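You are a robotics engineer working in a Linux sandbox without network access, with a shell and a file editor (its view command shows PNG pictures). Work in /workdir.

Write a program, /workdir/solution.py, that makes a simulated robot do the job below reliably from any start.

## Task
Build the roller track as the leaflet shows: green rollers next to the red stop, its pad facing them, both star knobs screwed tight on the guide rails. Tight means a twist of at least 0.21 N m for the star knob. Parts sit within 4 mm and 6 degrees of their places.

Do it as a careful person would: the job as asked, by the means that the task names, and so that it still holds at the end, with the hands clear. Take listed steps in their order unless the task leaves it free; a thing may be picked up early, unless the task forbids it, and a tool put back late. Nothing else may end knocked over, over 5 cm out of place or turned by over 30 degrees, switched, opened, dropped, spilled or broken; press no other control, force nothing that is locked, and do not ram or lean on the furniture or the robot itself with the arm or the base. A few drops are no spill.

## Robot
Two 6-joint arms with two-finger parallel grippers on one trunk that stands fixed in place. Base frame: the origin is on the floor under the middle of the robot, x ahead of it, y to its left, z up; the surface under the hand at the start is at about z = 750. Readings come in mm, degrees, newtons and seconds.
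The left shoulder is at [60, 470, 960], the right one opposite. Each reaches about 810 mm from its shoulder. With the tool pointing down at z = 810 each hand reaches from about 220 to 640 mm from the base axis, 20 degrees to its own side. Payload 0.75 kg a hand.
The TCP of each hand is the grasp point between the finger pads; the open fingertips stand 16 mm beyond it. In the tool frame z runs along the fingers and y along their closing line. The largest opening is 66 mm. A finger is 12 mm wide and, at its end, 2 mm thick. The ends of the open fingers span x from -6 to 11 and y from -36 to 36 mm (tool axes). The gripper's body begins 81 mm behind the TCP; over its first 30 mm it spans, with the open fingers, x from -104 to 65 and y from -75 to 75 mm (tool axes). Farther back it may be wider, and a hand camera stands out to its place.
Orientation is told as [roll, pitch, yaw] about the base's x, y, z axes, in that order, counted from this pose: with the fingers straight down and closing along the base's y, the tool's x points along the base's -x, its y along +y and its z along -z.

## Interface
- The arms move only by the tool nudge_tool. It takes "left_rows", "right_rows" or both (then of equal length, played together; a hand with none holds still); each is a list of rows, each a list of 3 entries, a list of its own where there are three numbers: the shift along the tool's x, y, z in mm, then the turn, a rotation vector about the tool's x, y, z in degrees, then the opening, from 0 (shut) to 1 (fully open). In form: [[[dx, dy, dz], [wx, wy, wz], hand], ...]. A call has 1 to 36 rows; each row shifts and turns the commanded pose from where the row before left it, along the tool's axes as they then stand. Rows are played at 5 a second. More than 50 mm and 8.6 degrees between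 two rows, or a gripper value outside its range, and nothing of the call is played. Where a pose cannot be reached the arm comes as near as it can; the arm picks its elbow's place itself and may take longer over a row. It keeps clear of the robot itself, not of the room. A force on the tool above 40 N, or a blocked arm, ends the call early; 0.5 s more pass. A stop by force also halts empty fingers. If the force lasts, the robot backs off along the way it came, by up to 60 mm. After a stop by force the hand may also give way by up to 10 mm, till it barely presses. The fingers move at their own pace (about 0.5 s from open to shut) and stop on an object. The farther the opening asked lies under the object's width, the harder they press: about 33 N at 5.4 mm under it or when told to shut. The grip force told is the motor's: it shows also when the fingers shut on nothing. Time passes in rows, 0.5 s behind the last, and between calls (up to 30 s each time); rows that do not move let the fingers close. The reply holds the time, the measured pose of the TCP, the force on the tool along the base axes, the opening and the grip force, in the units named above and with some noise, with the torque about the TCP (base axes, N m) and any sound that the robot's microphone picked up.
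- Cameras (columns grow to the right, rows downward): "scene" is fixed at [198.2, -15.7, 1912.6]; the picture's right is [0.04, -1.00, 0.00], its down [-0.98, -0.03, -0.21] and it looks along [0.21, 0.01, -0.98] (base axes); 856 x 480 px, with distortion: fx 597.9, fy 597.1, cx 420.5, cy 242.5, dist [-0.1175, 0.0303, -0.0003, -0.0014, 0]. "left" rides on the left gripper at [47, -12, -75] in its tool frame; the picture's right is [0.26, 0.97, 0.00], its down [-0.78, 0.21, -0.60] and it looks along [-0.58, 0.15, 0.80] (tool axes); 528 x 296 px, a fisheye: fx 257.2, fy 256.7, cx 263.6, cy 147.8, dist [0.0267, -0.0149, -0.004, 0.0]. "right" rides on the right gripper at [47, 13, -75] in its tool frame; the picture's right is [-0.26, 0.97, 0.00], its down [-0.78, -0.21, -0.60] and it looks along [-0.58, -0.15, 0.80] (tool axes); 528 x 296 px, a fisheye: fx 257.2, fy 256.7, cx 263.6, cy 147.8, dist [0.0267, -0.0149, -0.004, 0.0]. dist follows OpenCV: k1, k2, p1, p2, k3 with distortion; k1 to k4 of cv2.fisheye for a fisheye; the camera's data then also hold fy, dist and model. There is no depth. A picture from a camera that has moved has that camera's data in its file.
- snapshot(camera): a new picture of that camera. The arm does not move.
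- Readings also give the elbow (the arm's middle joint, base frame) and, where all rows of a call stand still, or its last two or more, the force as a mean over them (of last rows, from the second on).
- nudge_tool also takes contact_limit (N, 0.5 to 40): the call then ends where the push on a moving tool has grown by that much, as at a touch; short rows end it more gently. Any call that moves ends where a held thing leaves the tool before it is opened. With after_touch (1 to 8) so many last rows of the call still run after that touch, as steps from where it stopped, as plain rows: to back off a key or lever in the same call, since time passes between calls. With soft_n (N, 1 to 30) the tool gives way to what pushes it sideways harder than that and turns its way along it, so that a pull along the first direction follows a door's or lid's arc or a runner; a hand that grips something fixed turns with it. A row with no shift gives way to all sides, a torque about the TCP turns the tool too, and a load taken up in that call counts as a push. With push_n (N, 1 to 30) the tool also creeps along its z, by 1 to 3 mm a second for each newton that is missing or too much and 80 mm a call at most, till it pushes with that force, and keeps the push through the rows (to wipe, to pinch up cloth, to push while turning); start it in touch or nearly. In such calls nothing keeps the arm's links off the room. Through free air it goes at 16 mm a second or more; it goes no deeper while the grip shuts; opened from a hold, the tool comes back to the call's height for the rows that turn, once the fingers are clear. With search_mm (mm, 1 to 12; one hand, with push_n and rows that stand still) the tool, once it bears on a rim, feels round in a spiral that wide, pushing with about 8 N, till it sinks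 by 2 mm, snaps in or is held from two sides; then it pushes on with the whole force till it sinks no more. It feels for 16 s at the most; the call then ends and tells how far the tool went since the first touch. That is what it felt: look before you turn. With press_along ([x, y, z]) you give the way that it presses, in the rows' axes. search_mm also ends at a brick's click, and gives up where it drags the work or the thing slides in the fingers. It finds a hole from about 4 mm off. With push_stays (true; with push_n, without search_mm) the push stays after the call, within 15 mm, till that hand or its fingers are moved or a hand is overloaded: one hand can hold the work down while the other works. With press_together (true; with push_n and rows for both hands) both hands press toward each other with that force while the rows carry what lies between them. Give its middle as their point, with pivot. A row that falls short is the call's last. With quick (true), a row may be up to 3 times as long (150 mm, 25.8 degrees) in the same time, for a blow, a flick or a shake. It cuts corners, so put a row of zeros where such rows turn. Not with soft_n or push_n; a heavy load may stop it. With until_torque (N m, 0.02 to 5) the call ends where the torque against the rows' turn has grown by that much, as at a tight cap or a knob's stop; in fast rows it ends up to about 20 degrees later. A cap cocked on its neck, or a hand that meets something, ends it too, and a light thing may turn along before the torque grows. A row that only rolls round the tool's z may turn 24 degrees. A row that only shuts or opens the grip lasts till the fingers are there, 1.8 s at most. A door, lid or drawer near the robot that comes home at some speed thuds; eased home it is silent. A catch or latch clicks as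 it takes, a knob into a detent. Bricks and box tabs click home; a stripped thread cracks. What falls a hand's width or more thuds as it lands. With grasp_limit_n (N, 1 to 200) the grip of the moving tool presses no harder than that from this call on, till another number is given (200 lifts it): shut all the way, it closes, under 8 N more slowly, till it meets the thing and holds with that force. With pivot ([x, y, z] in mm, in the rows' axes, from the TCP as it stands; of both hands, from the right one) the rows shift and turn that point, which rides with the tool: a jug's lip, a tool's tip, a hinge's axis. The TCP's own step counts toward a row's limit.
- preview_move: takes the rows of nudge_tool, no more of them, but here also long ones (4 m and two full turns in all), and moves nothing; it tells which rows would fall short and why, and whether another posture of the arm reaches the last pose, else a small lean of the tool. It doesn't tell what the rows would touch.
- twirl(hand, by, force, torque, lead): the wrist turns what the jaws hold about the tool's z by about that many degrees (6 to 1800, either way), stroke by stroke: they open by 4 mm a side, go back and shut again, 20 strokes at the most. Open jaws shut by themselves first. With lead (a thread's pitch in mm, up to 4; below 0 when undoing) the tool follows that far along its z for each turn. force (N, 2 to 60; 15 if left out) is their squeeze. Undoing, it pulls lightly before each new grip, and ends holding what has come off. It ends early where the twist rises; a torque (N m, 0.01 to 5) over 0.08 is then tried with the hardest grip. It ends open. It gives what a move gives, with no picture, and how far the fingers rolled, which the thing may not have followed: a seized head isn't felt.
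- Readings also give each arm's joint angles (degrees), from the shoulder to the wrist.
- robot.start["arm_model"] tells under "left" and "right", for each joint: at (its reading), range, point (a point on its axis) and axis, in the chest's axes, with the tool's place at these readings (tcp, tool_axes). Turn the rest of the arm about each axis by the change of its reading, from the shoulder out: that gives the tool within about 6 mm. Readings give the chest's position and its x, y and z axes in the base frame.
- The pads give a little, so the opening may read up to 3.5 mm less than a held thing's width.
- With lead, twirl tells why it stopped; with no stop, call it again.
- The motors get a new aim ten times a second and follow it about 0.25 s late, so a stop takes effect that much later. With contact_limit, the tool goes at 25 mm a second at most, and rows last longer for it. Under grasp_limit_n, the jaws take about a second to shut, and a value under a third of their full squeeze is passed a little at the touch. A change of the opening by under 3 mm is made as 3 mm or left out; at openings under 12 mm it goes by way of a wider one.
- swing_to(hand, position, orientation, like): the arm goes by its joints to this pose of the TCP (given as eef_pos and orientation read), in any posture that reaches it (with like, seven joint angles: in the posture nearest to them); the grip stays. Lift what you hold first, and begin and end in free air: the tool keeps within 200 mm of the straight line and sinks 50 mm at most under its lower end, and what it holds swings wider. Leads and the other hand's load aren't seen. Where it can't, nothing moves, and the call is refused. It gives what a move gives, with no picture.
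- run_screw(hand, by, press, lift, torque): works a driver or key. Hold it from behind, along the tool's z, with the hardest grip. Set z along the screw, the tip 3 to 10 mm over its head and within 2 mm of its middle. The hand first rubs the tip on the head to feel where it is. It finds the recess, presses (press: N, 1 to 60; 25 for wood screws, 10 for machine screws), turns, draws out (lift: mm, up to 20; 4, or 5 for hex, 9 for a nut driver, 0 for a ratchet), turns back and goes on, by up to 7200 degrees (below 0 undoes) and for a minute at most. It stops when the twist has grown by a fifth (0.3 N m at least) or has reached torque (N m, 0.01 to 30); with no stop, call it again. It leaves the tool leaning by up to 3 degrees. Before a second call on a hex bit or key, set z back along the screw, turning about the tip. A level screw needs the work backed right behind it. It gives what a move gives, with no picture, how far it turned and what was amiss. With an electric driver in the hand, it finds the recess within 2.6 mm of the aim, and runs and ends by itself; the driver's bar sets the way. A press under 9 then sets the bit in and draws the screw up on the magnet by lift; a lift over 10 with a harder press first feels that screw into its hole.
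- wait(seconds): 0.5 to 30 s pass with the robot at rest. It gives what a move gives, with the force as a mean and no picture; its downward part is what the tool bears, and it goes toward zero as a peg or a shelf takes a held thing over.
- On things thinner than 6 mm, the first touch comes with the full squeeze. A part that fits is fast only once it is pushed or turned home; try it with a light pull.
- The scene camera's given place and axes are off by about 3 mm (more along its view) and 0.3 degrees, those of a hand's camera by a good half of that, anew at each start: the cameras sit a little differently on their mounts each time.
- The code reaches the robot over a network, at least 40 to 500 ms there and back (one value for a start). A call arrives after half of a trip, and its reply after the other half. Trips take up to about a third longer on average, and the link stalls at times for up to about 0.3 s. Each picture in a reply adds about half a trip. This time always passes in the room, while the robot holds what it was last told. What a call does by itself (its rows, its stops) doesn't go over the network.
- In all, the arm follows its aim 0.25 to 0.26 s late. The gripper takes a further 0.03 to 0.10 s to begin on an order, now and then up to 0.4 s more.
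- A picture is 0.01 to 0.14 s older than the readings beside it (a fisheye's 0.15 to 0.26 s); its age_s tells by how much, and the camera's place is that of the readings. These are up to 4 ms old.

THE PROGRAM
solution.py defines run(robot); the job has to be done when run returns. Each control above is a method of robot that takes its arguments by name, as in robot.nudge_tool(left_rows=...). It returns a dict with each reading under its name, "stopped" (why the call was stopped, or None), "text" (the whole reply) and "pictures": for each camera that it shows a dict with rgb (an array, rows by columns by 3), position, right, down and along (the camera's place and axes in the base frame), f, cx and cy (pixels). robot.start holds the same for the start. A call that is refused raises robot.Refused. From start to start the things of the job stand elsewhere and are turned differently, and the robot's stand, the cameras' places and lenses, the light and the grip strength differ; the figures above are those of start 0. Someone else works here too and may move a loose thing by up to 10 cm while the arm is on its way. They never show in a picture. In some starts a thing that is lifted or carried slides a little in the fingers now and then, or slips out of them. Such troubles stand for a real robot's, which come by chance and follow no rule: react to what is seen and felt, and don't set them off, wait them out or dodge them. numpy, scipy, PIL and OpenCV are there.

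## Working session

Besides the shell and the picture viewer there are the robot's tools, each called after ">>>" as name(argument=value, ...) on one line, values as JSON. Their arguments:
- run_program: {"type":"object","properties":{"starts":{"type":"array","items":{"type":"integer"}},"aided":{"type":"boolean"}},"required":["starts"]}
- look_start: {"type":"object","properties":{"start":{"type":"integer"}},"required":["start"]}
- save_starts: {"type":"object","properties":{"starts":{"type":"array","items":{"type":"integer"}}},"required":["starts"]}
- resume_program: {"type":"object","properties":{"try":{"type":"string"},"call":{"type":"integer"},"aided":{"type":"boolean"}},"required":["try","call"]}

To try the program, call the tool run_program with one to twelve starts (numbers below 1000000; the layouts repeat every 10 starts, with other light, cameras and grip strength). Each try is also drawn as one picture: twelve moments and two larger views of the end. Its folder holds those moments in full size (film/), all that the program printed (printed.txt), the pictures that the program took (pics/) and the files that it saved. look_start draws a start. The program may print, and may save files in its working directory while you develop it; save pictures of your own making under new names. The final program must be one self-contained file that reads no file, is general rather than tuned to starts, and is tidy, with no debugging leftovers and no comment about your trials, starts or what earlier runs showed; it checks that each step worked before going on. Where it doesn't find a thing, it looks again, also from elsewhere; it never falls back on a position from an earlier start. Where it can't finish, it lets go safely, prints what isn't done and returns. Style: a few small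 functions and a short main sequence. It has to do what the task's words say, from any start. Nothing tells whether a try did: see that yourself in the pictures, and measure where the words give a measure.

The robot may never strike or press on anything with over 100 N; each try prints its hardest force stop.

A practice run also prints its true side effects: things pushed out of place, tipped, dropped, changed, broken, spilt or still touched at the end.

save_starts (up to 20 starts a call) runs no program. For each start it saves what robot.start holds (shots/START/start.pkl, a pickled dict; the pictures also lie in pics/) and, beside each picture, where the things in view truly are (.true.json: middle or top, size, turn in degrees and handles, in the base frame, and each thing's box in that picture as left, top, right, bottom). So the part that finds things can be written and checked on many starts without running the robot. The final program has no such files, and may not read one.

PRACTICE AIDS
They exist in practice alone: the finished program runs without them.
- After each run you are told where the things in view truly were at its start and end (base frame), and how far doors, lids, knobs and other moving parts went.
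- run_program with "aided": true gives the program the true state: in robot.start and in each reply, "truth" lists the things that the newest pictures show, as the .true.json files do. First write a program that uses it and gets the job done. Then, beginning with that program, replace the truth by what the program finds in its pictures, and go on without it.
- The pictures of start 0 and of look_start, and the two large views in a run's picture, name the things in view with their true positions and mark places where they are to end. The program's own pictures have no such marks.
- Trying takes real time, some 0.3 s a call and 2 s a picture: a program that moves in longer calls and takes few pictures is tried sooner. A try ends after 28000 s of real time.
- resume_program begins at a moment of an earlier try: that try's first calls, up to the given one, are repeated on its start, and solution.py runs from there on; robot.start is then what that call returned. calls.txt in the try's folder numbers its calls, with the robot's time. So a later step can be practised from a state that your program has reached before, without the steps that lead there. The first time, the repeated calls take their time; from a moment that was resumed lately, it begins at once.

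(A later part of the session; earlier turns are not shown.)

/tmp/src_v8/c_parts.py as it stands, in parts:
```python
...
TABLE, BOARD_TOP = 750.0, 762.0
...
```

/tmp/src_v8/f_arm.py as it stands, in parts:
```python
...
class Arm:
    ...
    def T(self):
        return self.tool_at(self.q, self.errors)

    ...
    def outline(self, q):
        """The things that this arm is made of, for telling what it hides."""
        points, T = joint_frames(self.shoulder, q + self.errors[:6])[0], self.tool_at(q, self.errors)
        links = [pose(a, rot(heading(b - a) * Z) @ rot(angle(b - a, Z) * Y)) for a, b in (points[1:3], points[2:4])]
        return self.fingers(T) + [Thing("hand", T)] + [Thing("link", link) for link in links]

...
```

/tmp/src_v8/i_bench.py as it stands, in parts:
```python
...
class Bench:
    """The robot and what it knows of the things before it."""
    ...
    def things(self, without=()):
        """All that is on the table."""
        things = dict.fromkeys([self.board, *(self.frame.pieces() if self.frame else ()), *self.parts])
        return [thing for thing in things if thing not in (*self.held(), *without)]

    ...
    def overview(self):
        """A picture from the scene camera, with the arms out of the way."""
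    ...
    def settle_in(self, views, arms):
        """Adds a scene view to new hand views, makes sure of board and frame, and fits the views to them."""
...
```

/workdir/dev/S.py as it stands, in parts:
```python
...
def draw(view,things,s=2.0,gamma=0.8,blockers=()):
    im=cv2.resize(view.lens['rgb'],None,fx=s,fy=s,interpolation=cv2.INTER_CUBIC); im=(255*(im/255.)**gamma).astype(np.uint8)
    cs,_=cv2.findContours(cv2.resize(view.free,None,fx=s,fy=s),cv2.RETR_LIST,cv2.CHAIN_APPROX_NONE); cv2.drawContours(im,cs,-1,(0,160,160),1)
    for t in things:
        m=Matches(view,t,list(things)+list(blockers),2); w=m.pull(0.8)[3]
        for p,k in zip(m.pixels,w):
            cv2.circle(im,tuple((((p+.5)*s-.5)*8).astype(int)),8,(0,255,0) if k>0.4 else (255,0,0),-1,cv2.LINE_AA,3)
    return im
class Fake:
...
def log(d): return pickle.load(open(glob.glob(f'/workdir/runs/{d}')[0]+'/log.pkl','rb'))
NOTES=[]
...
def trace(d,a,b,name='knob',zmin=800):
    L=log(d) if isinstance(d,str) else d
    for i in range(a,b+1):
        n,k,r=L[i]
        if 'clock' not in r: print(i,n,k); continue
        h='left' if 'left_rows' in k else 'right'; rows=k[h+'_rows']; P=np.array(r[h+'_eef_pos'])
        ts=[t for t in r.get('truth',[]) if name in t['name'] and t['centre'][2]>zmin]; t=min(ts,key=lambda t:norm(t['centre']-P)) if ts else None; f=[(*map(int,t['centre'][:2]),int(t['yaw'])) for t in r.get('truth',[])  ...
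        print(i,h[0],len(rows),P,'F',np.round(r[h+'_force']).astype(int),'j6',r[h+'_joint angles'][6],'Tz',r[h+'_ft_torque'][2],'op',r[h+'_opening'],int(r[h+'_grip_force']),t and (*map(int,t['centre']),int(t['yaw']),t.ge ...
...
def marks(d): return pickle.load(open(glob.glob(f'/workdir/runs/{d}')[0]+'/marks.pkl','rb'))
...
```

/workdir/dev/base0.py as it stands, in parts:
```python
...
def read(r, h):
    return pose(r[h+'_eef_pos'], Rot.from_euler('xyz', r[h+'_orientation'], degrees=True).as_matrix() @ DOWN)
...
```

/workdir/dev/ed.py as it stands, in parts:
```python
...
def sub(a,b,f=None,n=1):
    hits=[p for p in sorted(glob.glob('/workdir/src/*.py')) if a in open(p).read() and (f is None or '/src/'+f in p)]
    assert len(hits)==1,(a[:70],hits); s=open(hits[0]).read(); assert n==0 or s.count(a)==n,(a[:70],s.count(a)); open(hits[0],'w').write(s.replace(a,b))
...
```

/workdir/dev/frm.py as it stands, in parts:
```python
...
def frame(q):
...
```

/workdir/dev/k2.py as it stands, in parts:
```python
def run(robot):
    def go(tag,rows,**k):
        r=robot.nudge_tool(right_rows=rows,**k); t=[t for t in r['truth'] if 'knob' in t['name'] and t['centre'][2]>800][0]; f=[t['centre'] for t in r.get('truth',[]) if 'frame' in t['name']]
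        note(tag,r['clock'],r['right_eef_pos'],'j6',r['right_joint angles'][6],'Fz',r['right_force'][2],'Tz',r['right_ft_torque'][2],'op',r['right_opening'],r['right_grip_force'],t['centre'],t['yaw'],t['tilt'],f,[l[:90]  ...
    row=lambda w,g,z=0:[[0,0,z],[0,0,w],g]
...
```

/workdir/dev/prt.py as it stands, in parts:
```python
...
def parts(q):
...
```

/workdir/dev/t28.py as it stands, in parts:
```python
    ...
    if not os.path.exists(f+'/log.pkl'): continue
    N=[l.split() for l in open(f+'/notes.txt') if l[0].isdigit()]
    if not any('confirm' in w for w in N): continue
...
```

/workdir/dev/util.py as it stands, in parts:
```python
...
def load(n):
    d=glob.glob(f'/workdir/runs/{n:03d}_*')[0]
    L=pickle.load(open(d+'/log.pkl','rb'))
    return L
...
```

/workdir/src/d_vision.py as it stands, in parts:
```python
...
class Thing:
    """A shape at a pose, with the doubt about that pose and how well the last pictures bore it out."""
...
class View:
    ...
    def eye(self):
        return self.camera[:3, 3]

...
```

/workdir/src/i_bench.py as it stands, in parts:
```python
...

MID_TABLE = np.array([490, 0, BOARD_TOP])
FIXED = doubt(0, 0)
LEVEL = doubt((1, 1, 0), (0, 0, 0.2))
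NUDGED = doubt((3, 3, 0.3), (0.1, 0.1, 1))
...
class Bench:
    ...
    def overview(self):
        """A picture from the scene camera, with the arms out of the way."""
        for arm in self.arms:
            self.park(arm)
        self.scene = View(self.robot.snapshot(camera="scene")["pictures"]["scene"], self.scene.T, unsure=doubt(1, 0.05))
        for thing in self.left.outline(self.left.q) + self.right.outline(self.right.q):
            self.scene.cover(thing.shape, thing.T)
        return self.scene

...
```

```bash
cd /workdir/dev; cat > /tmp/slip.py <<'E'
from S import *
import os
K=int(os.environ['K'])
fs=sorted(glob.glob('/workdir/runs/02[014]_*/log.pkl')+glob.glob('/workdir/runs/019_*/log.pkl'))
for f in fs[K::2]:
    d=f.split('/')[-2]
    N=open(f.replace('log.pkl','notes.txt')).read().split('\n')
    sl=[int(l.split()[0]) for l in N if ' slide [' in l]
    sd=[int(l.split()[0]) for l in N if ' slid [' in l]
    if not sl: continue
    L=pickle.load(open(f,'rb'))
    def tr(name,idx):
        for i in idx:
            for t in L[i][2].get('truth',[]):
                if name in t['name']: return np.array(t['centre']),t.get('yaw')
    out=[]
    for s,nx in zip(sl,sl[1:]+[10**6]):
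        e=[k for k in sd if s<k<nx]
        if not e: continue
        try:
            f0,b0=tr('frame',range(s,0,-1)),tr('board',range(s,0,-1))
            f1,b1=tr('frame',range(e[-1]+3,len(L))),tr('board',range(e[-1]+3,len(L)))
            r=L[e[0]-1][2] if len(L[e[0]-1][1].get('left_rows',[]))>6 else L[e[0]][2]
            F=np.add(r['left_force'],r['right_force'])
            out.append(f"fr {(f1[0]-f0[0])[:2]} slip {((f1[0]-f0[0])-(b1[0]-b0[0]))[:2]} F {F.round()}")
        except Exception as x: out.append(repr(x))
    print(d,' | '.join(out),flush=True)
E
./two /tmp/slip.py | sort
```

```text
019_start70 fr [ -62. -120.] slip [-3. -3.] F [ 6. 33. -7.] | fr [ 44. 117.] slip [0. 0.] F [ -2. -36.  -7.]
019_start71 fr [-103. -107.] slip [-1. -1.] F [ 10.  29. -10.] | fr [ 86. 110.] slip [0. 0.] F [-21. -23.  -3.]
019_start73 fr [-104. -193.] slip [-2. -1.] F [  6.  31. -13.] | fr [ 84. 195.] slip [0. 1.] F [ -3. -32.   0.]
019_start75 fr [ -70. -101.] slip [-4. -4.] F [  4.  26. -10.] | fr [53. 98.] slip [0. 1.] F [ -6. -35.  -3.]
019_start76 fr [ -64. -164.] slip [-3. -5.] F [ 5. 34. -2.] | fr [ 50. 159.] slip [0. 2.] F [ -6. -35.  -3.]
019_start77 fr [ -59. -116.] slip [-2. -2.] F [ 5. 36. -7.] | fr [ 43. 114.] slip [1. 2.] F [ -2. -35. -10.]
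019_start78 fr [ -55. -206.] slip [-1. -3.] F [ 1. 36. -8.] | fr [ 39. 204.] slip [-1.  1.] F [ -2. -35.  -4.]
019_start79 fr [-68. -25.] slip [-9. -3.] F [ 26.   3. -22.] | fr [50. 23.] slip [0. 1.] F [-26.  -2.  11.]
019_start84 fr [ -70. -135.] slip [-5. -6.] F [ 8. 32. -4.] | fr [ 51. 127.] slip [0. 1.] F [ -3. -34.  -1.]
019_start87 fr [ -59. -119.] slip [-3. -4.] F [ 6. 35. -9.] | fr [ 44. 119.] slip [0. 2.] F [ -9. -32.  -4.]
020_start104 fr [ -70. -140.] slip [-3. -2.] F [ 6. 36. -1.] | fr [ 53. 136.] slip [0. 1.] F [ -6. -34.   2.]
020_start80 fr [ -62. -122.] slip [-2. -2.] F [ 5. 33. -2.] | fr [ 49. 119.] slip [0. 0.] F [ -4. -34.  -6.]
020_start81 fr [-106. -118.] slip [-3. -3.] F [  9.  34. -11.] | fr [ 89. 117.] slip [1. 0.] F [-10. -33.  -1.]
020_start83 fr [-110. -191.] slip [-2. -2.] F [ 4. 32. -8.] | fr [ 88. 195.] slip [0. 1.] F [ -5. -32.  -2.]
020_start85 fr [ -65. -108.] slip [-2. -3.] F [ 7. 36. -1.] | fr [ 50. 107.] slip [0. 1.] F [ -5. -34.  -7.]
020_start86 fr [ -65. -172.] slip [-3. -4.] F [  5.  33. -11.] | fr [ 47. 171.] slip [-1.  2.] F [ -3. -35. -10.]
020_start88 fr [ -60. -193.] slip [-1. -4.] F [ 4. 36. -7.] | fr [ 43. 191.] slip [-1.  1.] F [ -5. -35.  -1.]
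020_start89 fr [-69. -41.] slip [-9. -5.] F [ 11.  29. -10.] | fr [46. 35.] slip [2. 2.] F [ -7. -28.   5.]
020_start94 fr [ -59. -140.] slip [-4. -5.] F [ 7. 35. -5.] | fr [ 43. 136.] slip [0. 1.] F [ -3. -32.  -5.]
020_start97 fr [ -61. -118.] slip [-4. -4.] F [ 6. 36. -6.] | fr [ 43. 113.] slip [0. 2.] F [  0. -29.  -1.]
021_start110 fr [ -59. -117.] slip [-3. -4.] F [ 5. 34. -8.] | fr [ 44. 114.] slip [0. 3.] F [ -5. -35.  -4.]
021_start111 fr [-105. -124.] slip [-2. -2.] F [ 8. 34. -4.] | fr [ 90. 122.] slip [-1.  2.] F [-10. -34.  -0.]
021_start113 fr [-102. -186.] slip [ 0. -1.] F [ 9. 28. -7.] | fr [ 88. 186.] slip [0. 1.] F [ -8. -30.  -2.]
021_start114 fr [ -54. -152.] slip [-3. -4.] F [ 5. 35. -5.] | fr [ 36. 147.] slip [0. 1.] F [ -2. -37.  -6.]
021_start115 fr [ -57. -115.] slip [-4. -4.] F [ 9. 36. -7.] | fr [ 38. 114.] slip [0. 1.] F [ -3. -35.  -7.]
021_start116 fr [ -70. -170.] slip [-3. -3.] F [ 5. 33. -6.] | fr [ 51. 167.] slip [-1.  0.] F [ -8. -29.  -8.]
021_start117 fr [ -60. -119.] slip [-2. -4.] F [ 6. 34. -2.] | fr [ 45. 114.] slip [0. 2.] F [ -1. -32.  -6.]
021_start118 fr [ -68. -192.] slip [-1. -3.] F [  6.  33. -11.] | fr [ 52. 190.] slip [0. 2.] F [ -2. -33.  -1.]
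021_start119 fr [-70. -25.] slip [-11.  -3.] F [ 25.   2. -24.] | fr [47. 24.] slip [2. 2.] F [-25.  -1.  10.]
021_start121 fr [-106. -118.] slip [-3. -1.] F [  8.  31. -11.] | fr [ 89. 119.] slip [0. 1.] F [ -7. -32.  -4.]
021_start123 fr [-103. -181.] slip [-2. -2.] F [ 2. 31. -8.] | fr [ 88. 184.] slip [0. 1.] F [ -4. -37.  -1.]
024_start120 fr [ -63. -123.] slip [-2. -3.] F [ 8. 30. -3.] | fr [ 46. 117.] slip [0. 1.] F [ -1. -32. -10.]
024_start124 fr [ -63. -139.] slip [-3. -3.] F [ 3. 35. -8.] | fr [ 46. 137.] slip [1. 1.] F [ -0. -32.  -8.]
024_start125 fr [ -63. -116.] slip [-2. -2.] F [ 8. 34. -6.] | fr [ 47. 112.] slip [0. 1.] F [ -6. -36.  -3.]
024_start126 fr [ -60. -165.] slip [-1. -2.] F [ 4. 32. -7.] | fr [ 45. 164.] slip [0. 1.] F [ -4. -36.  -6.]
024_start127 fr [ -66. -117.] slip [-3. -4.] F [  6.  34. -11.] | fr [ 48. 111.] slip [0. 1.] F [ -5. -31.  -8.]
024_start128 fr [ -65. -187.] slip [-1. -2.] F [  5.  33. -10.] | fr [ 51. 183.] slip [1. 0.] F [ -3. -33.  -2.]
024_start129 fr [-67. -38.] slip [-12.  -5.] F [ 12.  29. -14.] | fr [41. 34.] slip [0. 1.] F [ -9. -31.   5.]
024_start130 fr [ -67. -124.] slip [-3. -4.] F [  5.  33. -11.] | fr [ 49. 119.] slip [1. 1.] F [ -2. -36.  -3.]
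024_start131 fr [-106. -117.] slip [-3. -2.] F [  8.  32. -13.] | fr [ 87. 117.] slip [-1.  1.] F [-12. -29.  -4.]
024_start133 fr [-105. -187.] slip [-2. -1.] F [ 6. 30. -6.] | fr [ 87. 190.] slip [0. 1.] F [ -6. -28.  -1.]
024_start138 fr [ -58. -192.] slip [-2. -3.] F [ 4. 35. -1.] | fr [ 41. 190.] slip [-1.  1.] F [ -2. -33.  -4.]
```

```bash
cd /workdir/dev; cat ed.py; cat mk; cat rec.py | head -80; grep -n "def unit" -A3 ../src/a_geometry.py; grep -n "class Thing" -A22 ../src/*.py
```

```text
import glob
def sub(a,b,f=None,n=1):
    hits=[p for p in sorted(glob.glob('/workdir/src/*.py')) if a in open(p).read() and (f is None or '/src/'+f in p)]
    assert len(hits)==1,(a[:70],hits); s=open(hits[0]).read(); assert n==0 or s.count(a)==n,(a[:70],s.count(a)); open(hits[0],'w').write(s.replace(a,b))
def fn(name,new,f=None):
    "replace a whole def (function or method)"
    import re
    hits=[(p,m) for p in sorted(glob.glob('/workdir/src/*.py')) if f is None or '/src/'+f in p for m in re.finditer(r'^( *)def '+name+r'\(.*\n(?:(?:\1 +.*)?\n)*',open(p).read(),re.M)]
    assert len(hits)==1,(name,hits); p,m=hits[0]; s=open(p).read(); old=m.group(0); tail=old[len(old.rstrip('\n')):]
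    open(p,'w').write(s[:m.start()]+(new.strip('\n')+tail if new.strip() else '')+s[m.end():])
#!/bin/bash
cd /workdir/dev; cat ../src/[a-y]_*.py "$@" rec.py > ../solution.py
import pickle,time,traceback,os
np.set_printoptions(suppress=True,linewidth=200,precision=1)
LOG=[]; NOTES=[]; SHOTS=[]; MARKS={}
class Rec:
    def __init__(s,robot): s._r=robot; s.start=robot.start; s.Refused=robot.Refused; LOG.clear(); LOG.append(('start',{},robot.start))
    def __getattr__(s,n):
        if n.startswith('_'): raise AttributeError(n)
        def f(**k):
            r=getattr(s._r,n)(**k); LOG.append((n,k,r))
            if r.get('stopped'): note('STOPPED',n,r['stopped'])
            return r
        return f
def note(*a): NOTES.append(f'{len(LOG)-1} '+' '.join(f'{x:.2f}' if isinstance(x,float) else ' '.join(str(x).split()) if isinstance(x,np.ndarray) else str(x) for x in a))
def shot(b,arm,view,thing): SHOTS.append((len(LOG)-1,arm.hand,view.T,view.mount,np.packbits(view.free),[(t.kind,t.T) for t in b.things([arm.part])],arm.load and (arm.load.kind,arm.load.T),arm.opening,thing.kind))
def mark(b):
    P=b.parts.index; note('MARK',len(b.fitted))
    MARKS[len(LOG)-1]=dict(home=b.home,board=b.board.T,frame=b.frame.T,parts=[(p.kind,p.T) for p in b.parts],fitted=[(P(p),s) for p,s in b.fitted.items()],scene=b.scene.T,pics=b.robot.start['pictures'],
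        arms=[dict(errors=a.errors.copy(),doubt=a.doubt.copy(),mount=a.mount,aim=a.aim,grip=a.grip,held=a.part and (P(a.part),tuple(a.grasp),a.load.T)) for a in b.arms],reply=[r for n,k,r in LOG if 'clock' in r][-1])
def restore(robot,run,call):
    m=RESUME if 'RESUME' in globals() else pickle.load(open(f'/workdir/runs/{run}/marks.pkl','rb'))[call]
    robot.start=dict(m['reply'],pictures=m['pics']); b=Bench(robot); b.scene.T=m['scene']
    b.board,b.frame=Thing('board',m['board']),Thing('frame',m['frame']); b.parts=[Thing(*p) for p in m['parts']]; b.frame.riders=b.fitted={b.parts[i]:s for i,s in m['fitted']}; b.home=m['home']
    for a,d in zip(b.arms,m['arms']):
        a.__dict__.update(d)
        if a.held: a.part=b.parts[a.held[0]]; a.grasp=min(grasps(a.part.kind),key=lambda g:norm(g.tool-a.held[1][0])); a.load=Thing(a.part.kind,a.held[2])
    return b
def save():
    pickle.dump(LOG,open('log.pkl','wb')); pickle.dump(SHOTS,open('shots.pkl','wb')); pickle.dump(MARKS,open('marks.pkl','wb')); open('notes.txt','w').write('\n'.join(NOTES)+'\n')
_run=globals().get('run')
def run(robot):
    try: _run(Rec(robot))
    except Exception: note(traceback.format_exc()[-900:])
    finally: save()
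27:def unit(v):
28-    return np.asarray(v, float) / (norm(v, axis=-1, keepdims=True) + 1e-12)
29-
30-
../src/d_vision.py:11:class Thing:
../src/d_vision.py-12-    """A shape at a pose, with the doubt about that pose and how well the last pictures bore it out."""
../src/d_vision.py-13-
../src/d_vision.py-14-    def __init__(self, kind, T, unsure=doubt(0, 0), riders=()):
../src/d_vision.py-15-        self.kind, self.shape, self.T, self.doubt, self.riders = kind, SHAPES[kind], T, unsure, riders
../src/d_vision.py-16-        self.support = self.evidence = self.samples = 0
../src/d_vision.py-17-
../src/d_vision.py-18-    def pieces(self):
../src/d_vision.py-19-        """The thing and those that ride on it, each brought to its seat."""
../src/d_vision.py-20-        for rider in self.riders:
../src/d_vision.py-21-            rider.T = self.T @ self.riders[rider]
../src/d_vision.py-22-        return [self, *self.riders]
../src/d_vision.py-23-
../src/d_vision.py-24-
../src/d_vision.py-25-class View:
../src/d_vision.py-26-    """A picture; its camera sits at mount on a carrier whose pose is T (an arm's joints read q)."""
../src/d_vision.py-27-
../src/d_vision.py-28-    def __init__(self, picture, T, mount=np.eye(4), unsure=doubt(0, 0), q=None):
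../src/d_vision.py-29-        self.lens, self.T, self.mount, self.doubt, self.q = picture, T, mount, unsure, q
../src/d_vision.py-30-        self.rgb = cv2.GaussianBlur(picture["rgb"].astype(np.float32), (0, 0), 0.7)
../src/d_vision.py-31-        self.free = np.zeros(self.rgb.shape[:2], np.uint8)
../src/d_vision.py-32-        self.free[2:-2, 2:-2] = 1
../src/d_vision.py-33-        if picture["model"] == "fisheye":
```

```bash
cd /workdir; for d in runs/025_*; do echo $d $(ls $d/pics | grep 'scene.png' | tr '\n' ' '); done; cat src/d_vision.py | sed -n 120,195p
```

```text
runs/025_start200 000_scene.png 004_scene.png 192_scene.png 264_scene.png 293_scene.png
runs/025_start201 000_scene.png 004_scene.png 236_scene.png
runs/025_start202 000_scene.png 004_scene.png 239_scene.png 418_scene.png 531_scene.png
runs/025_start203 000_scene.png 004_scene.png
runs/025_start204 000_scene.png 004_scene.png
runs/025_start205 000_scene.png 004_scene.png 081_scene.png
runs/025_start206 000_scene.png 004_scene.png
runs/025_start207 000_scene.png 004_scene.png 104_scene.png
runs/025_start208 000_scene.png 004_scene.png 506_scene.png 522_scene.png 538_scene.png
runs/025_start209 000_scene.png 004_scene.png 116_scene.png 367_scene.png
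        self.points = apply(inv(self.thing.T) @ thing.T, thing.shape.points[seen[keep]])
        tint = np.array([TINTS[c] for c in thing.shape.colours[seen[keep]]]).reshape(-1, 3) * outline[keep, None]
        self.offsets, self.strengths = self.peaks(self.across[:, ::-1] * [1, -1], tint, int(reach) + 3)

    def peaks(self, along, tint, half):
        steps = np.arange(-half, half + 1.0)
        line = self.pixels[:, None] + steps[:, None] * self.across[:, None]
        rgb = sum(sample(self.view.rgb, line + k * along[:, None]) for k in (-1, 0, 1)) / 3
        slope = norm(rgb[:, 2:] - rgb[:, :-2], axis=2)
        before, here, after = slope[:, :-2], slope[:, 1:-1], slope[:, 2:]
        shade = np.einsum("nsc,nc->ns", np.log(rgb + 12), tint)
        entering = np.clip(0.1 + (shade[:, :-4] - shade[:, 4:]) / 0.12, 0, 1)
        strength = here ** 2 / (here ** 2 + 14 ** 2) * np.where(tint.any(1)[:, None], entering, 0.7)
        strength *= (here >= before) & (here > after) & (sample(self.view.free, line[:, 2:-2]) > 0)
        offset = steps[2:-2] + np.clip(0.5 * (after - before) / np.maximum(2 * here - before - after, 1e-6), -1, 1)
        best = np.argsort(-strength, axis=1)[:, :4]
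        return np.take_along_axis(offset, best, 1), np.take_along_axis(strength, best, 1) ** 2

    def pull(self, blur):
        """Each sample's place, its pixel gradient in space, its way to the picture's edge, and a weight."""
        points = apply(self.thing.T, self.points)
        pixels = self.view.project(points[:, None] + 0.01 * np.eye(4, 3, -1))
        here = np.einsum("nkc,nc->nk", pixels - self.pixels[:, None], self.across)
        gaps = self.offsets - here[:, :1]
        shares = self.strengths * np.exp(-0.5 * (gaps / blur) ** 2)
        total = shares.sum(1) + 1e-9
        return points, (here[:, 1:] - here[:, :1]) * 100, (shares * gaps).sum(1) / total, total / (total + 0.15)


def fit(views, things, reach=8.0, blockers=()):
    """Moves views and things, each within its doubt, until the things' edges lie on the pictures' edges."""
    bodies = list(views) + list(things)
    priors = [b.T for b in bodies]
    for knob in (thing for thing in things if thing.kind == "knob"):
        knob.doubt = KNOB_TILT @ knob.doubt @ KNOB_TILT + doubt(0, (0, 0, 15), knob.T[:3, :3])
    while True:
        carriers = {piece: thing for thing in things for piece in thing.pieces()}
        others = [*carriers, *(thing for thing in blockers if thing not in carriers)]
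        matches = [Matches(view, piece, others, reach, carriers[piece]) for view in views for piece in carriers]
        for blur in np.array([0.5, 0.42, 0.35, 0.3]) * max(reach, 2.6):
            covariance = fit_step(bodies, priors, [m for m in matches if len(m.points)], blur)
        if reach < 2.6:
            break
        reach *= 0.55
    for i, body in enumerate(bodies):
        body.doubt = covariance[6 * i:6 * i + 6, 6 * i:6 * i + 6]
    for thing in things:
        _, gradients, _, weights = (np.concatenate(x) for x in zip(*[m.pull(1.0) for m in matches if m.thing is thing]))
        thing.samples, thing.support = len(weights), support(unit(gradients), weights / 0.85)
        thing.evidence = np.sum(weights - 0.3)


def support(ways, weights):
    """The share of edge samples that found an edge: of all, and of those that face the worst way."""
    overall = weights.sum() / (len(weights) + 3)
    worst = eigh(ways.T * weights @ ways + overall * np.eye(3), ways.T @ ways + np.eye(3), eigvals_only=True)[0]
    return np.sqrt(overall * max(worst, 0))


def fit_step(bodies, priors, matches, blur):
    H = block_diag(*[np.linalg.inv(b.doubt) for b in bodies])
    g = H @ np.concatenate([difference(prior, b.T) for b, prior in zip(bodies, priors)])
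    for m in matches:
        points, gradient, gap, weight = m.pull(blur)
        J = np.zeros((len(points), len(g)))
        for body, sign in ((m.thing, 1), (m.view, -1)):
            i = 6 * bodies.index(body)
            J[:, i:i + 6] = sign * np.c_[gradient, np.radians(np.cross(points - body.T[:3, 3], gradient))]
        H += J.T * weight @ J / max(blur, 2.0) ** 2
        g += J.T @ (weight * gap) / max(blur, 2.0) ** 2
    covariance = np.linalg.inv(H)
    for body, step in zip(bodies, (covariance @ g).reshape(-1, 6)):
        body.T = moved(body.T, step[:3], step[3:])
    return covariance
```

```bash
cd /workdir/dev; cat ../src/h_search.py | head -30; cat > /tmp/sc.py <<'E'
from S import *
import os
K=int(os.environ['K'])
fs=sorted(glob.glob('/workdir/runs/02[014]_*/log.pkl'))
for f in fs[K::2]:
    d=f.split('/')[-2]
    if len(glob.glob(f.replace('log.pkl','pics/*scene.png')))<3: continue
    L=pickle.load(open(f,'rb')); M=marks(d)
    for i,(n,k,r) in enumerate(L):
        if n=='snapshot' and k['camera']=='scene' and i>40:
            ks=[k for k in M if k>=i]; k0=[k for k in M if k<i]
            if not ks or not k0 or ks[0]-i>3: continue
            m=M[ks[0]]
            b=Bench(Fake(dict(m['reply'],pictures=m['pics']))); b.scene.T=M[k0[-1]]['scene']
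            b.board,b.frame=Thing('board',m['board']),Thing('frame',m['frame']); b.parts=[Thing(*p) for p in m['parts']]; b.frame.riders=b.fitted={b.parts[j]:s for j,s in m['fitted']}; b.home=m['home']
            for a,e in zip(b.arms,m['arms']): a.errors=e['errors']
            b.park=lambda arm:None; b.robot.snapshot=lambda camera:r
            NOTES.clear(); t=time.time()
            try: b.settle_in([],[])
            except Snag as x: NOTES.append('LOST')
            print(d,i,len(b.fitted),' |'.join(' '.join(x.split()) for x in NOTES),'%.1fs'%(time.time()-t),flush=True)
E
./two /tmp/sc.py | sort | sed 's/again //g'
```

```text
# ---------------------------------------------------------------- finding things

def spins(step, end=360):
    return [turned(a * Z) for a in range(0, end, step)]


def top_view(views, levels):
    """The table's colours (as logarithms) seen from above, put together from views at these height maps."""
    points = np.array([np.dstack([MAP_POINTS, level])[::2, ::2] for level in levels])
    total, weights = 0, 0
    for view in views:
        pixels, rays = view.project(points), points - view.eye
        weight = sample(view.free, pixels) * (unit(rays)[..., 2] * np.minimum(view.lens["f"] / norm(rays, axis=-1), 0.6)) ** 2
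        total += np.sum(weight[..., None] * np.log(sample(view.rgb, pixels) + 12), axis=0)
        weights += weight.sum(0)
    nearest = tuple(distance_transform_edt(weights < 1e-4, return_distances=False, return_indices=True))
    return np.float32(total[nearest] / weights[nearest][..., None])


def shade(image, colour):
    """How much each place of a top view has that colour; bright steel is grey, or else unlike what is round it."""
    if colour == "mirror":
        grey = np.exp(-np.sum(((image[..., :1] - image - np.float32([0, 0, 0.04])) / 0.2) ** 2, axis=2))
        around = cv2.medianBlur(np.uint8(image * 42), 31) / np.float32(42)
        return np.dstack([grey * np.clip((image.mean(2) - 4.0) / 0.7, 0, 1), norm(image - around, axis=2)])
    return np.maximum(image @ np.float32(TINTS[colour]), LEAST_TINT.get(colour, -9))


def standing_out(plan, half):
    """How much a rectangle with these half sides stands out on all sides, at each place of a plan."""
020_start104 237 6 board [-0.96 0.14 0. -0. 0. 0.28] 0.97 |frame [ 0.14 0.13 0. -0. 0. 0.01] 0.83 0.4s
020_start104 262 6 board [ 1.11 -0.98 0. -0. 0. 0.12] 0.97 |frame [ 0.35 -0.54 0. -0. 0. 0.03] 0.84 0.4s
020_start104 388 7 board [ 0.01 0.36 -0. 0. 0. 0.18] 0.89 |frame [-0.47 -0.41 -0. -0. 0. -0.06] 0.82 0.4s
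020_start80 142 4 board [-0.54 -1.51 -0. -0. 0. -0.12] 0.95 |frame [-0.56 -0.73 0. -0. 0. -0.18] 0.81 0.3s
020_start80 238 7 board [-0.64 0.61 -0. -0. 0. 0.16] 0.96 |frame [-0.36 0.74 0. -0. 0. 0.03] 0.84 0.4s
020_start80 265 7 board [ 0.45 0.39 -0. -0. 0. 0.08] 0.96 |frame [-0.22 0.17 0. -0. 0. 0.01] 0.84 0.4s
020_start80 481 10 board [ 0.09 0.79 -0. -0. 0. 0.03] 0.91 |frame [-0.1 -0.15 0. -0. 0. -0.12] 0.80 0.5s
020_start80 497 10 board [ 0.5 1.1 -0. -0. 0. 0. ] 0.91 |frame [ 0.13 0.07 0. -0. 0. -0.11] 0.81 0.5s
020_start80 513 10 board [ 0.93 0.97 -0. -0. 0. -0.2 ] 0.92 |frame [ 0.43 -0.32 0. -0. 0. -0.16] 0.81 0.4s
020_start80 525 10 board [-0.23 0.89 -0. -0. 0. 0.06] 0.91 |frame [-0.25 -0.41 0. -0. 0. -0.12] 0.81 0.4s
020_start80 537 10 board [ 0.52 0.86 -0. -0. 0. 0.01] 0.91 |frame [ 0.15 -0.2 0. -0. 0. -0.13] 0.81 0.4s
020_start80 549 10 board [ 0. 1.06 -0. 0. 0. 0.07] 0.92 |frame [ 0.01 -0.21 0. -0. 0. -0.12] 0.81 0.4s
020_start80 561 10 board [ 0.1 0.96 -0. 0. 0. 0.06] 0.91 |frame [ 0.01 -0.41 0. -0. 0. -0.09] 0.81 0.5s
020_start82 321 9 board [0.11 0.4 0. 0. 0. 0.02] 0.96 |frame [-1.53 -1.24 0. 0. -0. -0.12] 0.83 0.4s
020_start82 453 10 board [-0.67 1.3 0. 0. 0. -0.09] 0.96 |frame [-0.45 -0.13 0. 0. -0. -0.13] 0.83 0.5s
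020_start82 497 10 board [-0.28 1.14 0. 0. 0. -0.04] 0.96 |frame [-0.21 0.51 0. 0. -0. -0.06] 0.83 0.5s
020_start88 512 10 board [-0.77 0.98 -0. -0. 0. 0.1 ] 0.75 |frame [ 0.15 -0.63 -0. -0. 0. 0.08] 0.76 0.5s
020_start92 160 5 board [ 0.15 1.41 -0. 0. 0. -0.12] 0.95 |frame [ 0.2 -0.53 0. 0. 0. -0.1 ] 0.80 0.3s
020_start92 440 10 board [-0.53 0.75 0. 0. 0. 0.09] 0.96 |frame [-0.37 0.26 0. 0. 0. 0.06] 0.81 0.5s
020_start92 484 10 board [-0.38 0.77 0. 0. 0. 0.07] 0.95 |frame [-0.15 0.3 0. 0. 0. 0.06] 0.81 0.5s
020_start97 259 7 board [-0.57 1.12 -0. -0. 0. 0.02] 0.88 |frame [-1.37 0.08 0. -0. 0. -0.05] 0.70 0.2s
020_start97 435 10 board [ 2.08 1.27 -0. -0. 0. 0.59] 0.80 |frame [ 0.44 0.73 0. -0. 0. -0.27] 0.72 0.3s
021_start110 235 7 board [ 0.12 -0.23 -0. -0. 0. -0.05] 0.96 |frame [ 0.51 -0.56 0. 0. 0. 0. ] 0.84 0.3s
021_start110 252 7 board [ 0.58 -0.93 -0. -0. 0. -0.02] 0.96 |frame [ 0.02 -0.03 0. 0. 0. -0. ] 0.84 0.3s
021_start110 279 7 board [ 0.43 -0.31 -0. -0. 0. 0.01] 0.96 |frame [ 0.07 0.63 0. -0. 0. 0.06] 0.84 0.4s
021_start110 92 2 board [ 0.67 -0.34 -0. -0. 0. 0.03] 0.96 |frame [-0.09 -0.19 0. -0. 0. 0.09] 0.82 0.2s
021_start111 148 2 board [ 1.59 -0.28 -0. -0. 0. -0.12] 0.82 |frame [-0.59 0.08 0. -0. 0. 0.04] 0.84 0.2s
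021_start112 108 1 board [ 0.07 -1.62 -0. 0. 0. 0.01] 0.95 |frame [-0.18 -0.22 0. 0. 0. -0.05] 0.77 0.2s
021_start112 272 6 board [ 0.54 -0.16 -0. 0. 0. -0.04] 0.96 |frame [-0.02 -0.77 0. 0. 0. 0.11] 0.81 0.3s
021_start112 296 6 board [ 0.98 0.18 -0. 0. 0. -0.11] 0.94 |frame [-0.38 -0.51 0. 0. 0. 0.02] 0.81 0.3s
021_start112 374 7 board [ 0.79 1.7 0. 0. 0. -0.08] 0.96 |frame [ 0.31 0.17 0. 0. 0. -0.11] 0.82 0.3s
021_start112 456 8 board [-0.37 -0.51 0. 0. 0. 0.02] 0.95 |frame [-0.11 0.07 0. 0. 0. -0.1 ] 0.83 0.3s
021_start114 284 6 board [ 1.34 0.18 -0. -0. 0. -0.11] 0.95 |frame [-0.27 -0.55 -0. -0. 0. -0.03] 0.84 0.3s
021_start116 84 1 board [ 1.24 0.37 -0. -0. 0. 0.09] 0.96 |frame [-0.25 0.21 0. -0. 0. -0.1 ] 0.81 0.2s
021_start118 475 10 board [ 0.77 0.47 -0. -0. 0. -0.14] 0.92 |frame [-0.04 -0.04 -0. 0. -0. 0.01] 0.84 0.5s
021_start118 513 10 board [-3.08 1.39 -0. -0. 0. 0.15] 0.91 |frame [-0.09 0.15 -0. 0. -0. -0. ] 0.85 0.5s
021_start119 147 4 board [-0.06 0.33 0. 0. 0. -0.2 ] 0.95 |frame [-0.11 -0.14 0. 0. 0. -0.02] 0.84 0.3s
021_start121 58 0 board [ 0.92 -2.13 -0. -0. 0. 0. ] 0.82 |frame [-0.19 0.38 0. -0. 0. 0.05] 0.84 0.2s
024_start120 224 7 board [ 0.29 -0.33 -0. -0. 0. 0.06] 0.96 |frame [-0. -0.01 0. -0. 0. -0. ] 0.86 0.4s
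024_start120 255 7 board [ 0.83 -0.9 -0. -0. 0. -0.05] 0.96 |frame [-0.58 0.17 0. -0. 0. 0.02] 0.86 0.4s
024_start122 290 7 board [-0.65 1.48 0. 0. 0. 0.08] 0.97 |frame [ 0.4 0.45 0. 0. 0. -0.08] 0.83 0.3s
024_start122 498 10 board [ 0.13 0.2 -0. 0. 0. -0.15] 0.97 |frame [ 0.1 -0.46 0. 0. 0. -0.19] 0.72 0.5s
024_start127 284 7 board [-0.43 1.81 0. 0. 0. 0.12] 0.95 |frame [-0.65 0.34 0. 0. -0. 0.04] 0.83 0.4s
024_start128 430 10 board [25.83 0.04 0. -0. -0. 0.17] 0.51 |frame [ 1.04 1.02 -0. -0. -0. 0.11] 0.75 3.2s
024_start130 244 7 board [ 0.67 -0.2 -0. 0. 0. -0.01] 0.96 |frame [-0.19 -0.66 0. 0. 0. 0.03] 0.84 0.4s
024_start130 271 7 board [ 2.08 -1.42 -0. 0. 0. -0.08] 0.96 |frame [ 0.62 -1.33 0. 0. 0. -0. ] 0.84 0.4s
024_start130 370 9 board [ 1.36 0.21 0. -0. 0. -0.05] 0.78 |frame [-0.14 -1. 0. -0. 0. 0.09] 0.77 0.5s
024_start130 57 0 board [ 0.15 0.04 -0. 0. 0. -0.16] 0.96 |frame [-0.56 0.45 0. 0. 0. -0.06] 0.82 0.2s
024_start131 227 5 board [ 0.91 -0.08 -0. 0. 0. -0.07] 0.89 |frame [-0.49 0.07 0. 0. 0. -0.01] 0.84 0.3s
024_start133 184 3 board [ 0.23 -2.33 -0. 0. 0. -0.05] 0.97 |frame [-0.66 -0.28 -0. 0. 0. 0.06] 0.84 0.2s
024_start138 477 10 board [ 0.1 0.61 -0. 0. 0. 0.11] 0.90 |frame [ 0.32 -0.7 0. 0. 0. 0.05] 0.86 0.5s
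024_start138 55 0 board [ 1.1 -1.05 -0. 0. 0. 0.04] 0.93 |frame [-0.14 -0.85 -0. 0. 0. 0.02] 0.86 0.2s
```

```bash
cd /workdir/dev; ./py <<'E'
d='024_start128'; L=log(d); M=marks(d); i=430; r=L[i][2]
ks=[k for k in M if k>=i]; k0=[k for k in M if k<i]; m=M[ks[0]]
b=Bench(Fake(dict(m['reply'],pictures=m['pics']))); b.scene.T=M[k0[-1]]['scene']
b.board,b.frame=Thing('board',m['board']),Thing('frame',m['frame']); b.parts=[Thing(*p) for p in m['parts']]; b.frame.riders=b.fitted={b.parts[j]:s for j,s in m['fitted']}; b.home=m['home']
for a,e in zip(b.arms,m['arms']): a.errors=e['errors']
b.park=lambda arm:None; b.robot.snapshot=lambda camera:r
print(b.board.T[:3,3],[t for t in r['truth'] if 'board' in t['name']], M[k0[-1]]['board'][:3,3])
v=b.overview(); im1=draw(v,[b.board],1.2,blockers=b.things())
b.settle_in([],[]); print(b.board.T[:3,3]); im2=draw(b.scene,[b.board],1.2,blockers=b.things())
cv2.imwrite('/tmp/sc128.png',np.vstack([im1,im2])[...,::-1])
E
grep -n "def best_fit" -A22 ../src/*.py | cut -d- -f3-
```

```text
[ 385.22 -154.31  761.48] [] [ 383.45 -153.92  761.48]
[ 411.05 -154.28  761.48]
../src/h_search.py:65:def best_fit(views, kind, poses, unsure, reach, blockers=(), riders=()):
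    """The one of these poses that the views bear out best once it is fitted."""
    trials = [Thing(kind, T, unsure, riders) for T in poses]
    for trial in trials:
        fit([copy.copy(view) for view in views], [trial], reach, blockers)
    return max(trials, key=lambda trial: trial.evidence)
```

View /tmp/sc128.png

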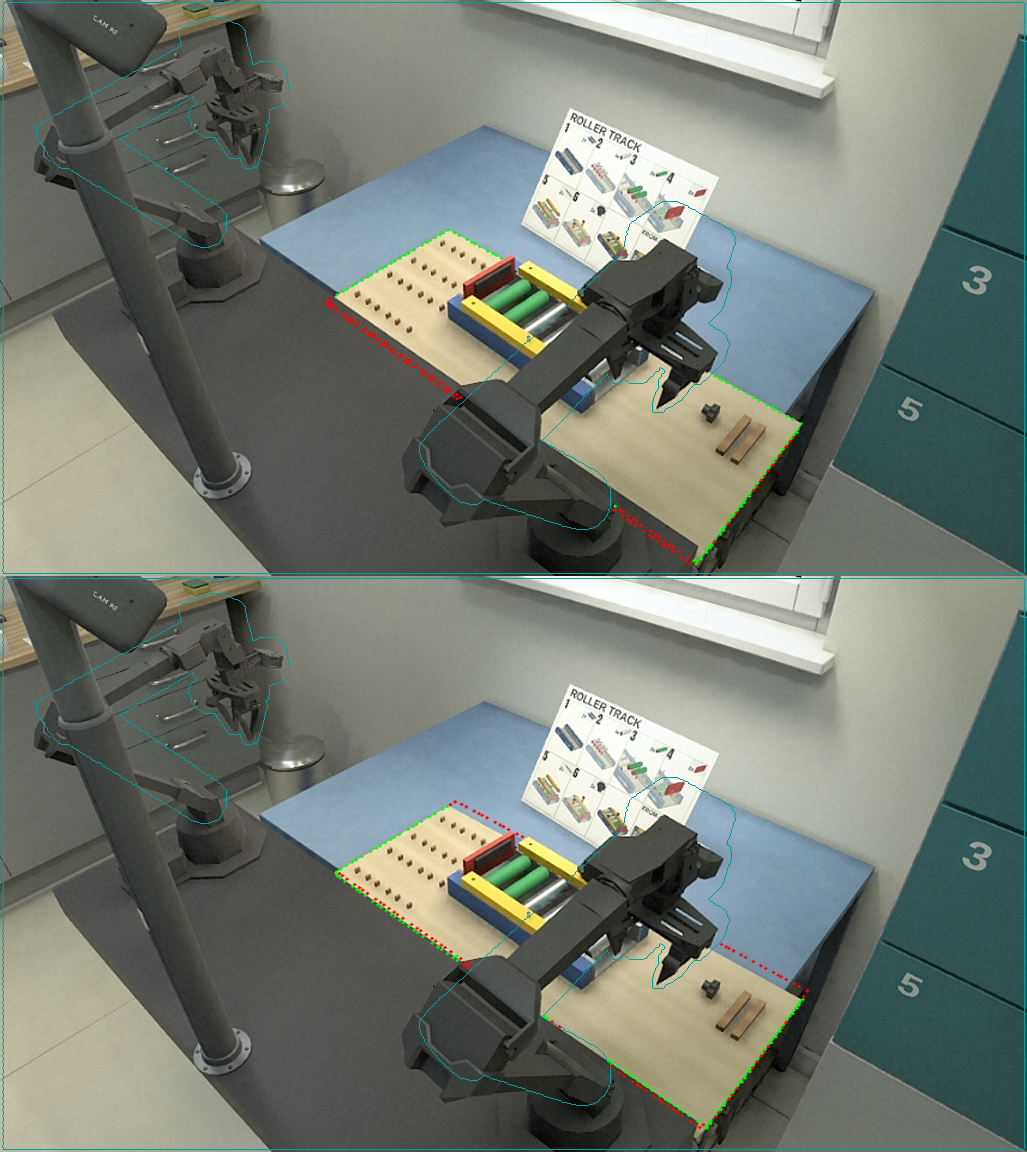

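```bash
cd /workdir/dev; grep -n "trunk" ../src/*.py; sed -n 33,75p ../src/d_vision.py
```

```text
../src/c_parts.py:62:    "trunk": Shape([("dark", box((0, 186), (-610, 610), (750, 835)))]
../src/i_bench.py:69:        return Room(self.things(without) + [Thing("fittings", self.board.T), Thing("leaflet", self.home), Thing("trunk", np.eye(4))])
        if picture["model"] == "fisheye":
            rows, columns = np.indices(self.free.shape)
            self.free[np.hypot(columns - picture["cx"], rows - picture["cy"]) > 1.07 * picture["f"]] = 0

    @property
    def camera(self):
        return self.T @ self.mount

    @property
    def eye(self):
        return self.camera[:3, 3]

    def project(self, points):
        x, y, z = np.moveaxis(apply(inv(self.camera), points), -1, 0)
        k = self.lens["dist"]
        if self.lens["model"] == "fisheye":
            r = np.hypot(x, y) + 1e-9
            t = np.minimum(np.arctan2(r, z), 1.5)
            s = t * np.polyval([k[3], k[2], k[1], k[0], 1], t * t) / r
            a, b = x * s, y * s
        else:
            z = np.maximum(z, 0.6 * np.hypot(x, y))
            x, y = x / z, y / z
            r2 = x * x + y * y
            s = np.polyval([k[4], k[1], k[0], 1], r2)
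            a = x * s + 2 * k[2] * x * y + k[3] * (r2 + 2 * x * x)
            b = y * s + 2 * k[3] * x * y + k[2] * (r2 + 2 * y * y)
        return np.stack([a * self.lens["f"] + self.lens["cx"], b * self.lens["fy"] + self.lens["cy"]], -1)

    def silhouette(self, shape, T, grown=0):
        mask = np.zeros(self.free.shape, np.uint8)
        for points in np.split(apply(T, shape.points), shape.splits):
            points = points[unit(points - self.eye) @ self.camera[:3, 2] > 0.3]
            if len(points):
                cv2.fillConvexPoly(mask, cv2.convexHull((self.project(points) * 8).astype(np.int32)), 1, shift=3)
        return cv2.dilate(mask, np.ones((2 * grown + 1,) * 2, np.uint8)) > 0

    def cover(self, shape, T, grown=3):
        self.free[self.silhouette(shape, T, grown)] = 0

    def balance(self, wood):
        """Takes out the colour cast, going by these points of bare wood."""
        pixels = self.project(wood)
```

```bash
cd /workdir/dev; sed -n 58,68p ../src/c_parts.py; cp -r ../src /tmp/src_v8b; python3 - <<'E'
from ed import *
sub('''        for thing in self.left.outline(self.left.q) + self.right.outline(self.right.q):
            self.scene.cover''','''        for thing in [TRUNK, *self.left.outline(self.left.q), *self.right.outline(self.right.q)]:
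            self.scene.cover''')
sub('Thing("leaflet", self.home), Thing("trunk", np.eye(4))])','Thing("leaflet", self.home), TRUNK])')
sub('''MID_TABLE = np.array([490, 0, BOARD_TOP])
''','''MID_TABLE = np.array([490, 0, BOARD_TOP])
TRUNK = Thing("trunk", np.eye(4))
''')
E
./py <<'E'
ims=[]
for s in (120,131,122,133,124,125,126,127,128,129):
    d=f'024_start{s}'; L=log(d); M=marks(d); i=[i for i,(n,k,r) in enumerate(L) if n=='snapshot' and k['camera']=='scene'][-1]; r=L[i][2]
    m=M[min(k for k in M if k>=i)]
    rep=[x for n,k,x in L[:i+1] if 'left_eef_pos' in x][-1]
    b=Bench(Fake(dict(rep,pictures=m['pics']))); b.scene.T=m['scene']
    b.board,b.frame=Thing('board',m['board']),Thing('frame',m['frame']); b.parts=[Thing(*p) for p in m['parts']]; b.frame.riders=b.fitted={b.parts[j]:s for j,s in m['fitted']}; b.home=m['home']
    for a,e in zip(b.arms,m['arms']): a.errors=e['errors']
    b.park=lambda arm:None; b.robot.snapshot=lambda camera:r
    ims.append(cv2.resize(draw(b.overview(),[b.board],1,blockers=b.things()),(640,360),interpolation=cv2.INTER_AREA))
ims+=[0*ims[0]]*2
cv2.imwrite('/tmp/trunkmask.png',np.vstack([np.hstack(ims[k:k+3]) for k in range(0,12,3)])[...,::-1])
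E
```

```text
    "rail": Shape([("yellow", box((-140, 140), (-15, 15), (-10, 10)))]
                  + [("dark", lathe([(3.5, -10.05), (3.5, 10.05)], (x, 0))) for x in (-PIN_X, STUD_X, PIN_X)]),
    "stud hole": Shape([("dark", lathe([(3.5, -10.05), (3.5, 10.05)], (STUD_X, 0)))], step=0.5, spacing=1),
    "leaflet": Shape([("wood", np.vstack([box((190, 400), (-360, 360), [-12]), box((280, 400), (-360, 360), [260])]))], step=50),
    "trunk": Shape([("dark", box((0, 186), (-610, 610), (750, 835)))]
                   + [("dark", lathe([(75, 835), (75, 985)], (60, y), 8)) for y in (470, -470)], step=50),
    "finger+": finger_shape(1), "finger-": finger_shape(-1),
    "hand": Shape([("dark", box(*sides)) for sides in HAND_BODY], step=10),
    "link": Shape([("dark", lathe([(34, -30), (34, 320)], sides=8))], step=20),
}
ROLLERS = ("steel", "green")
```

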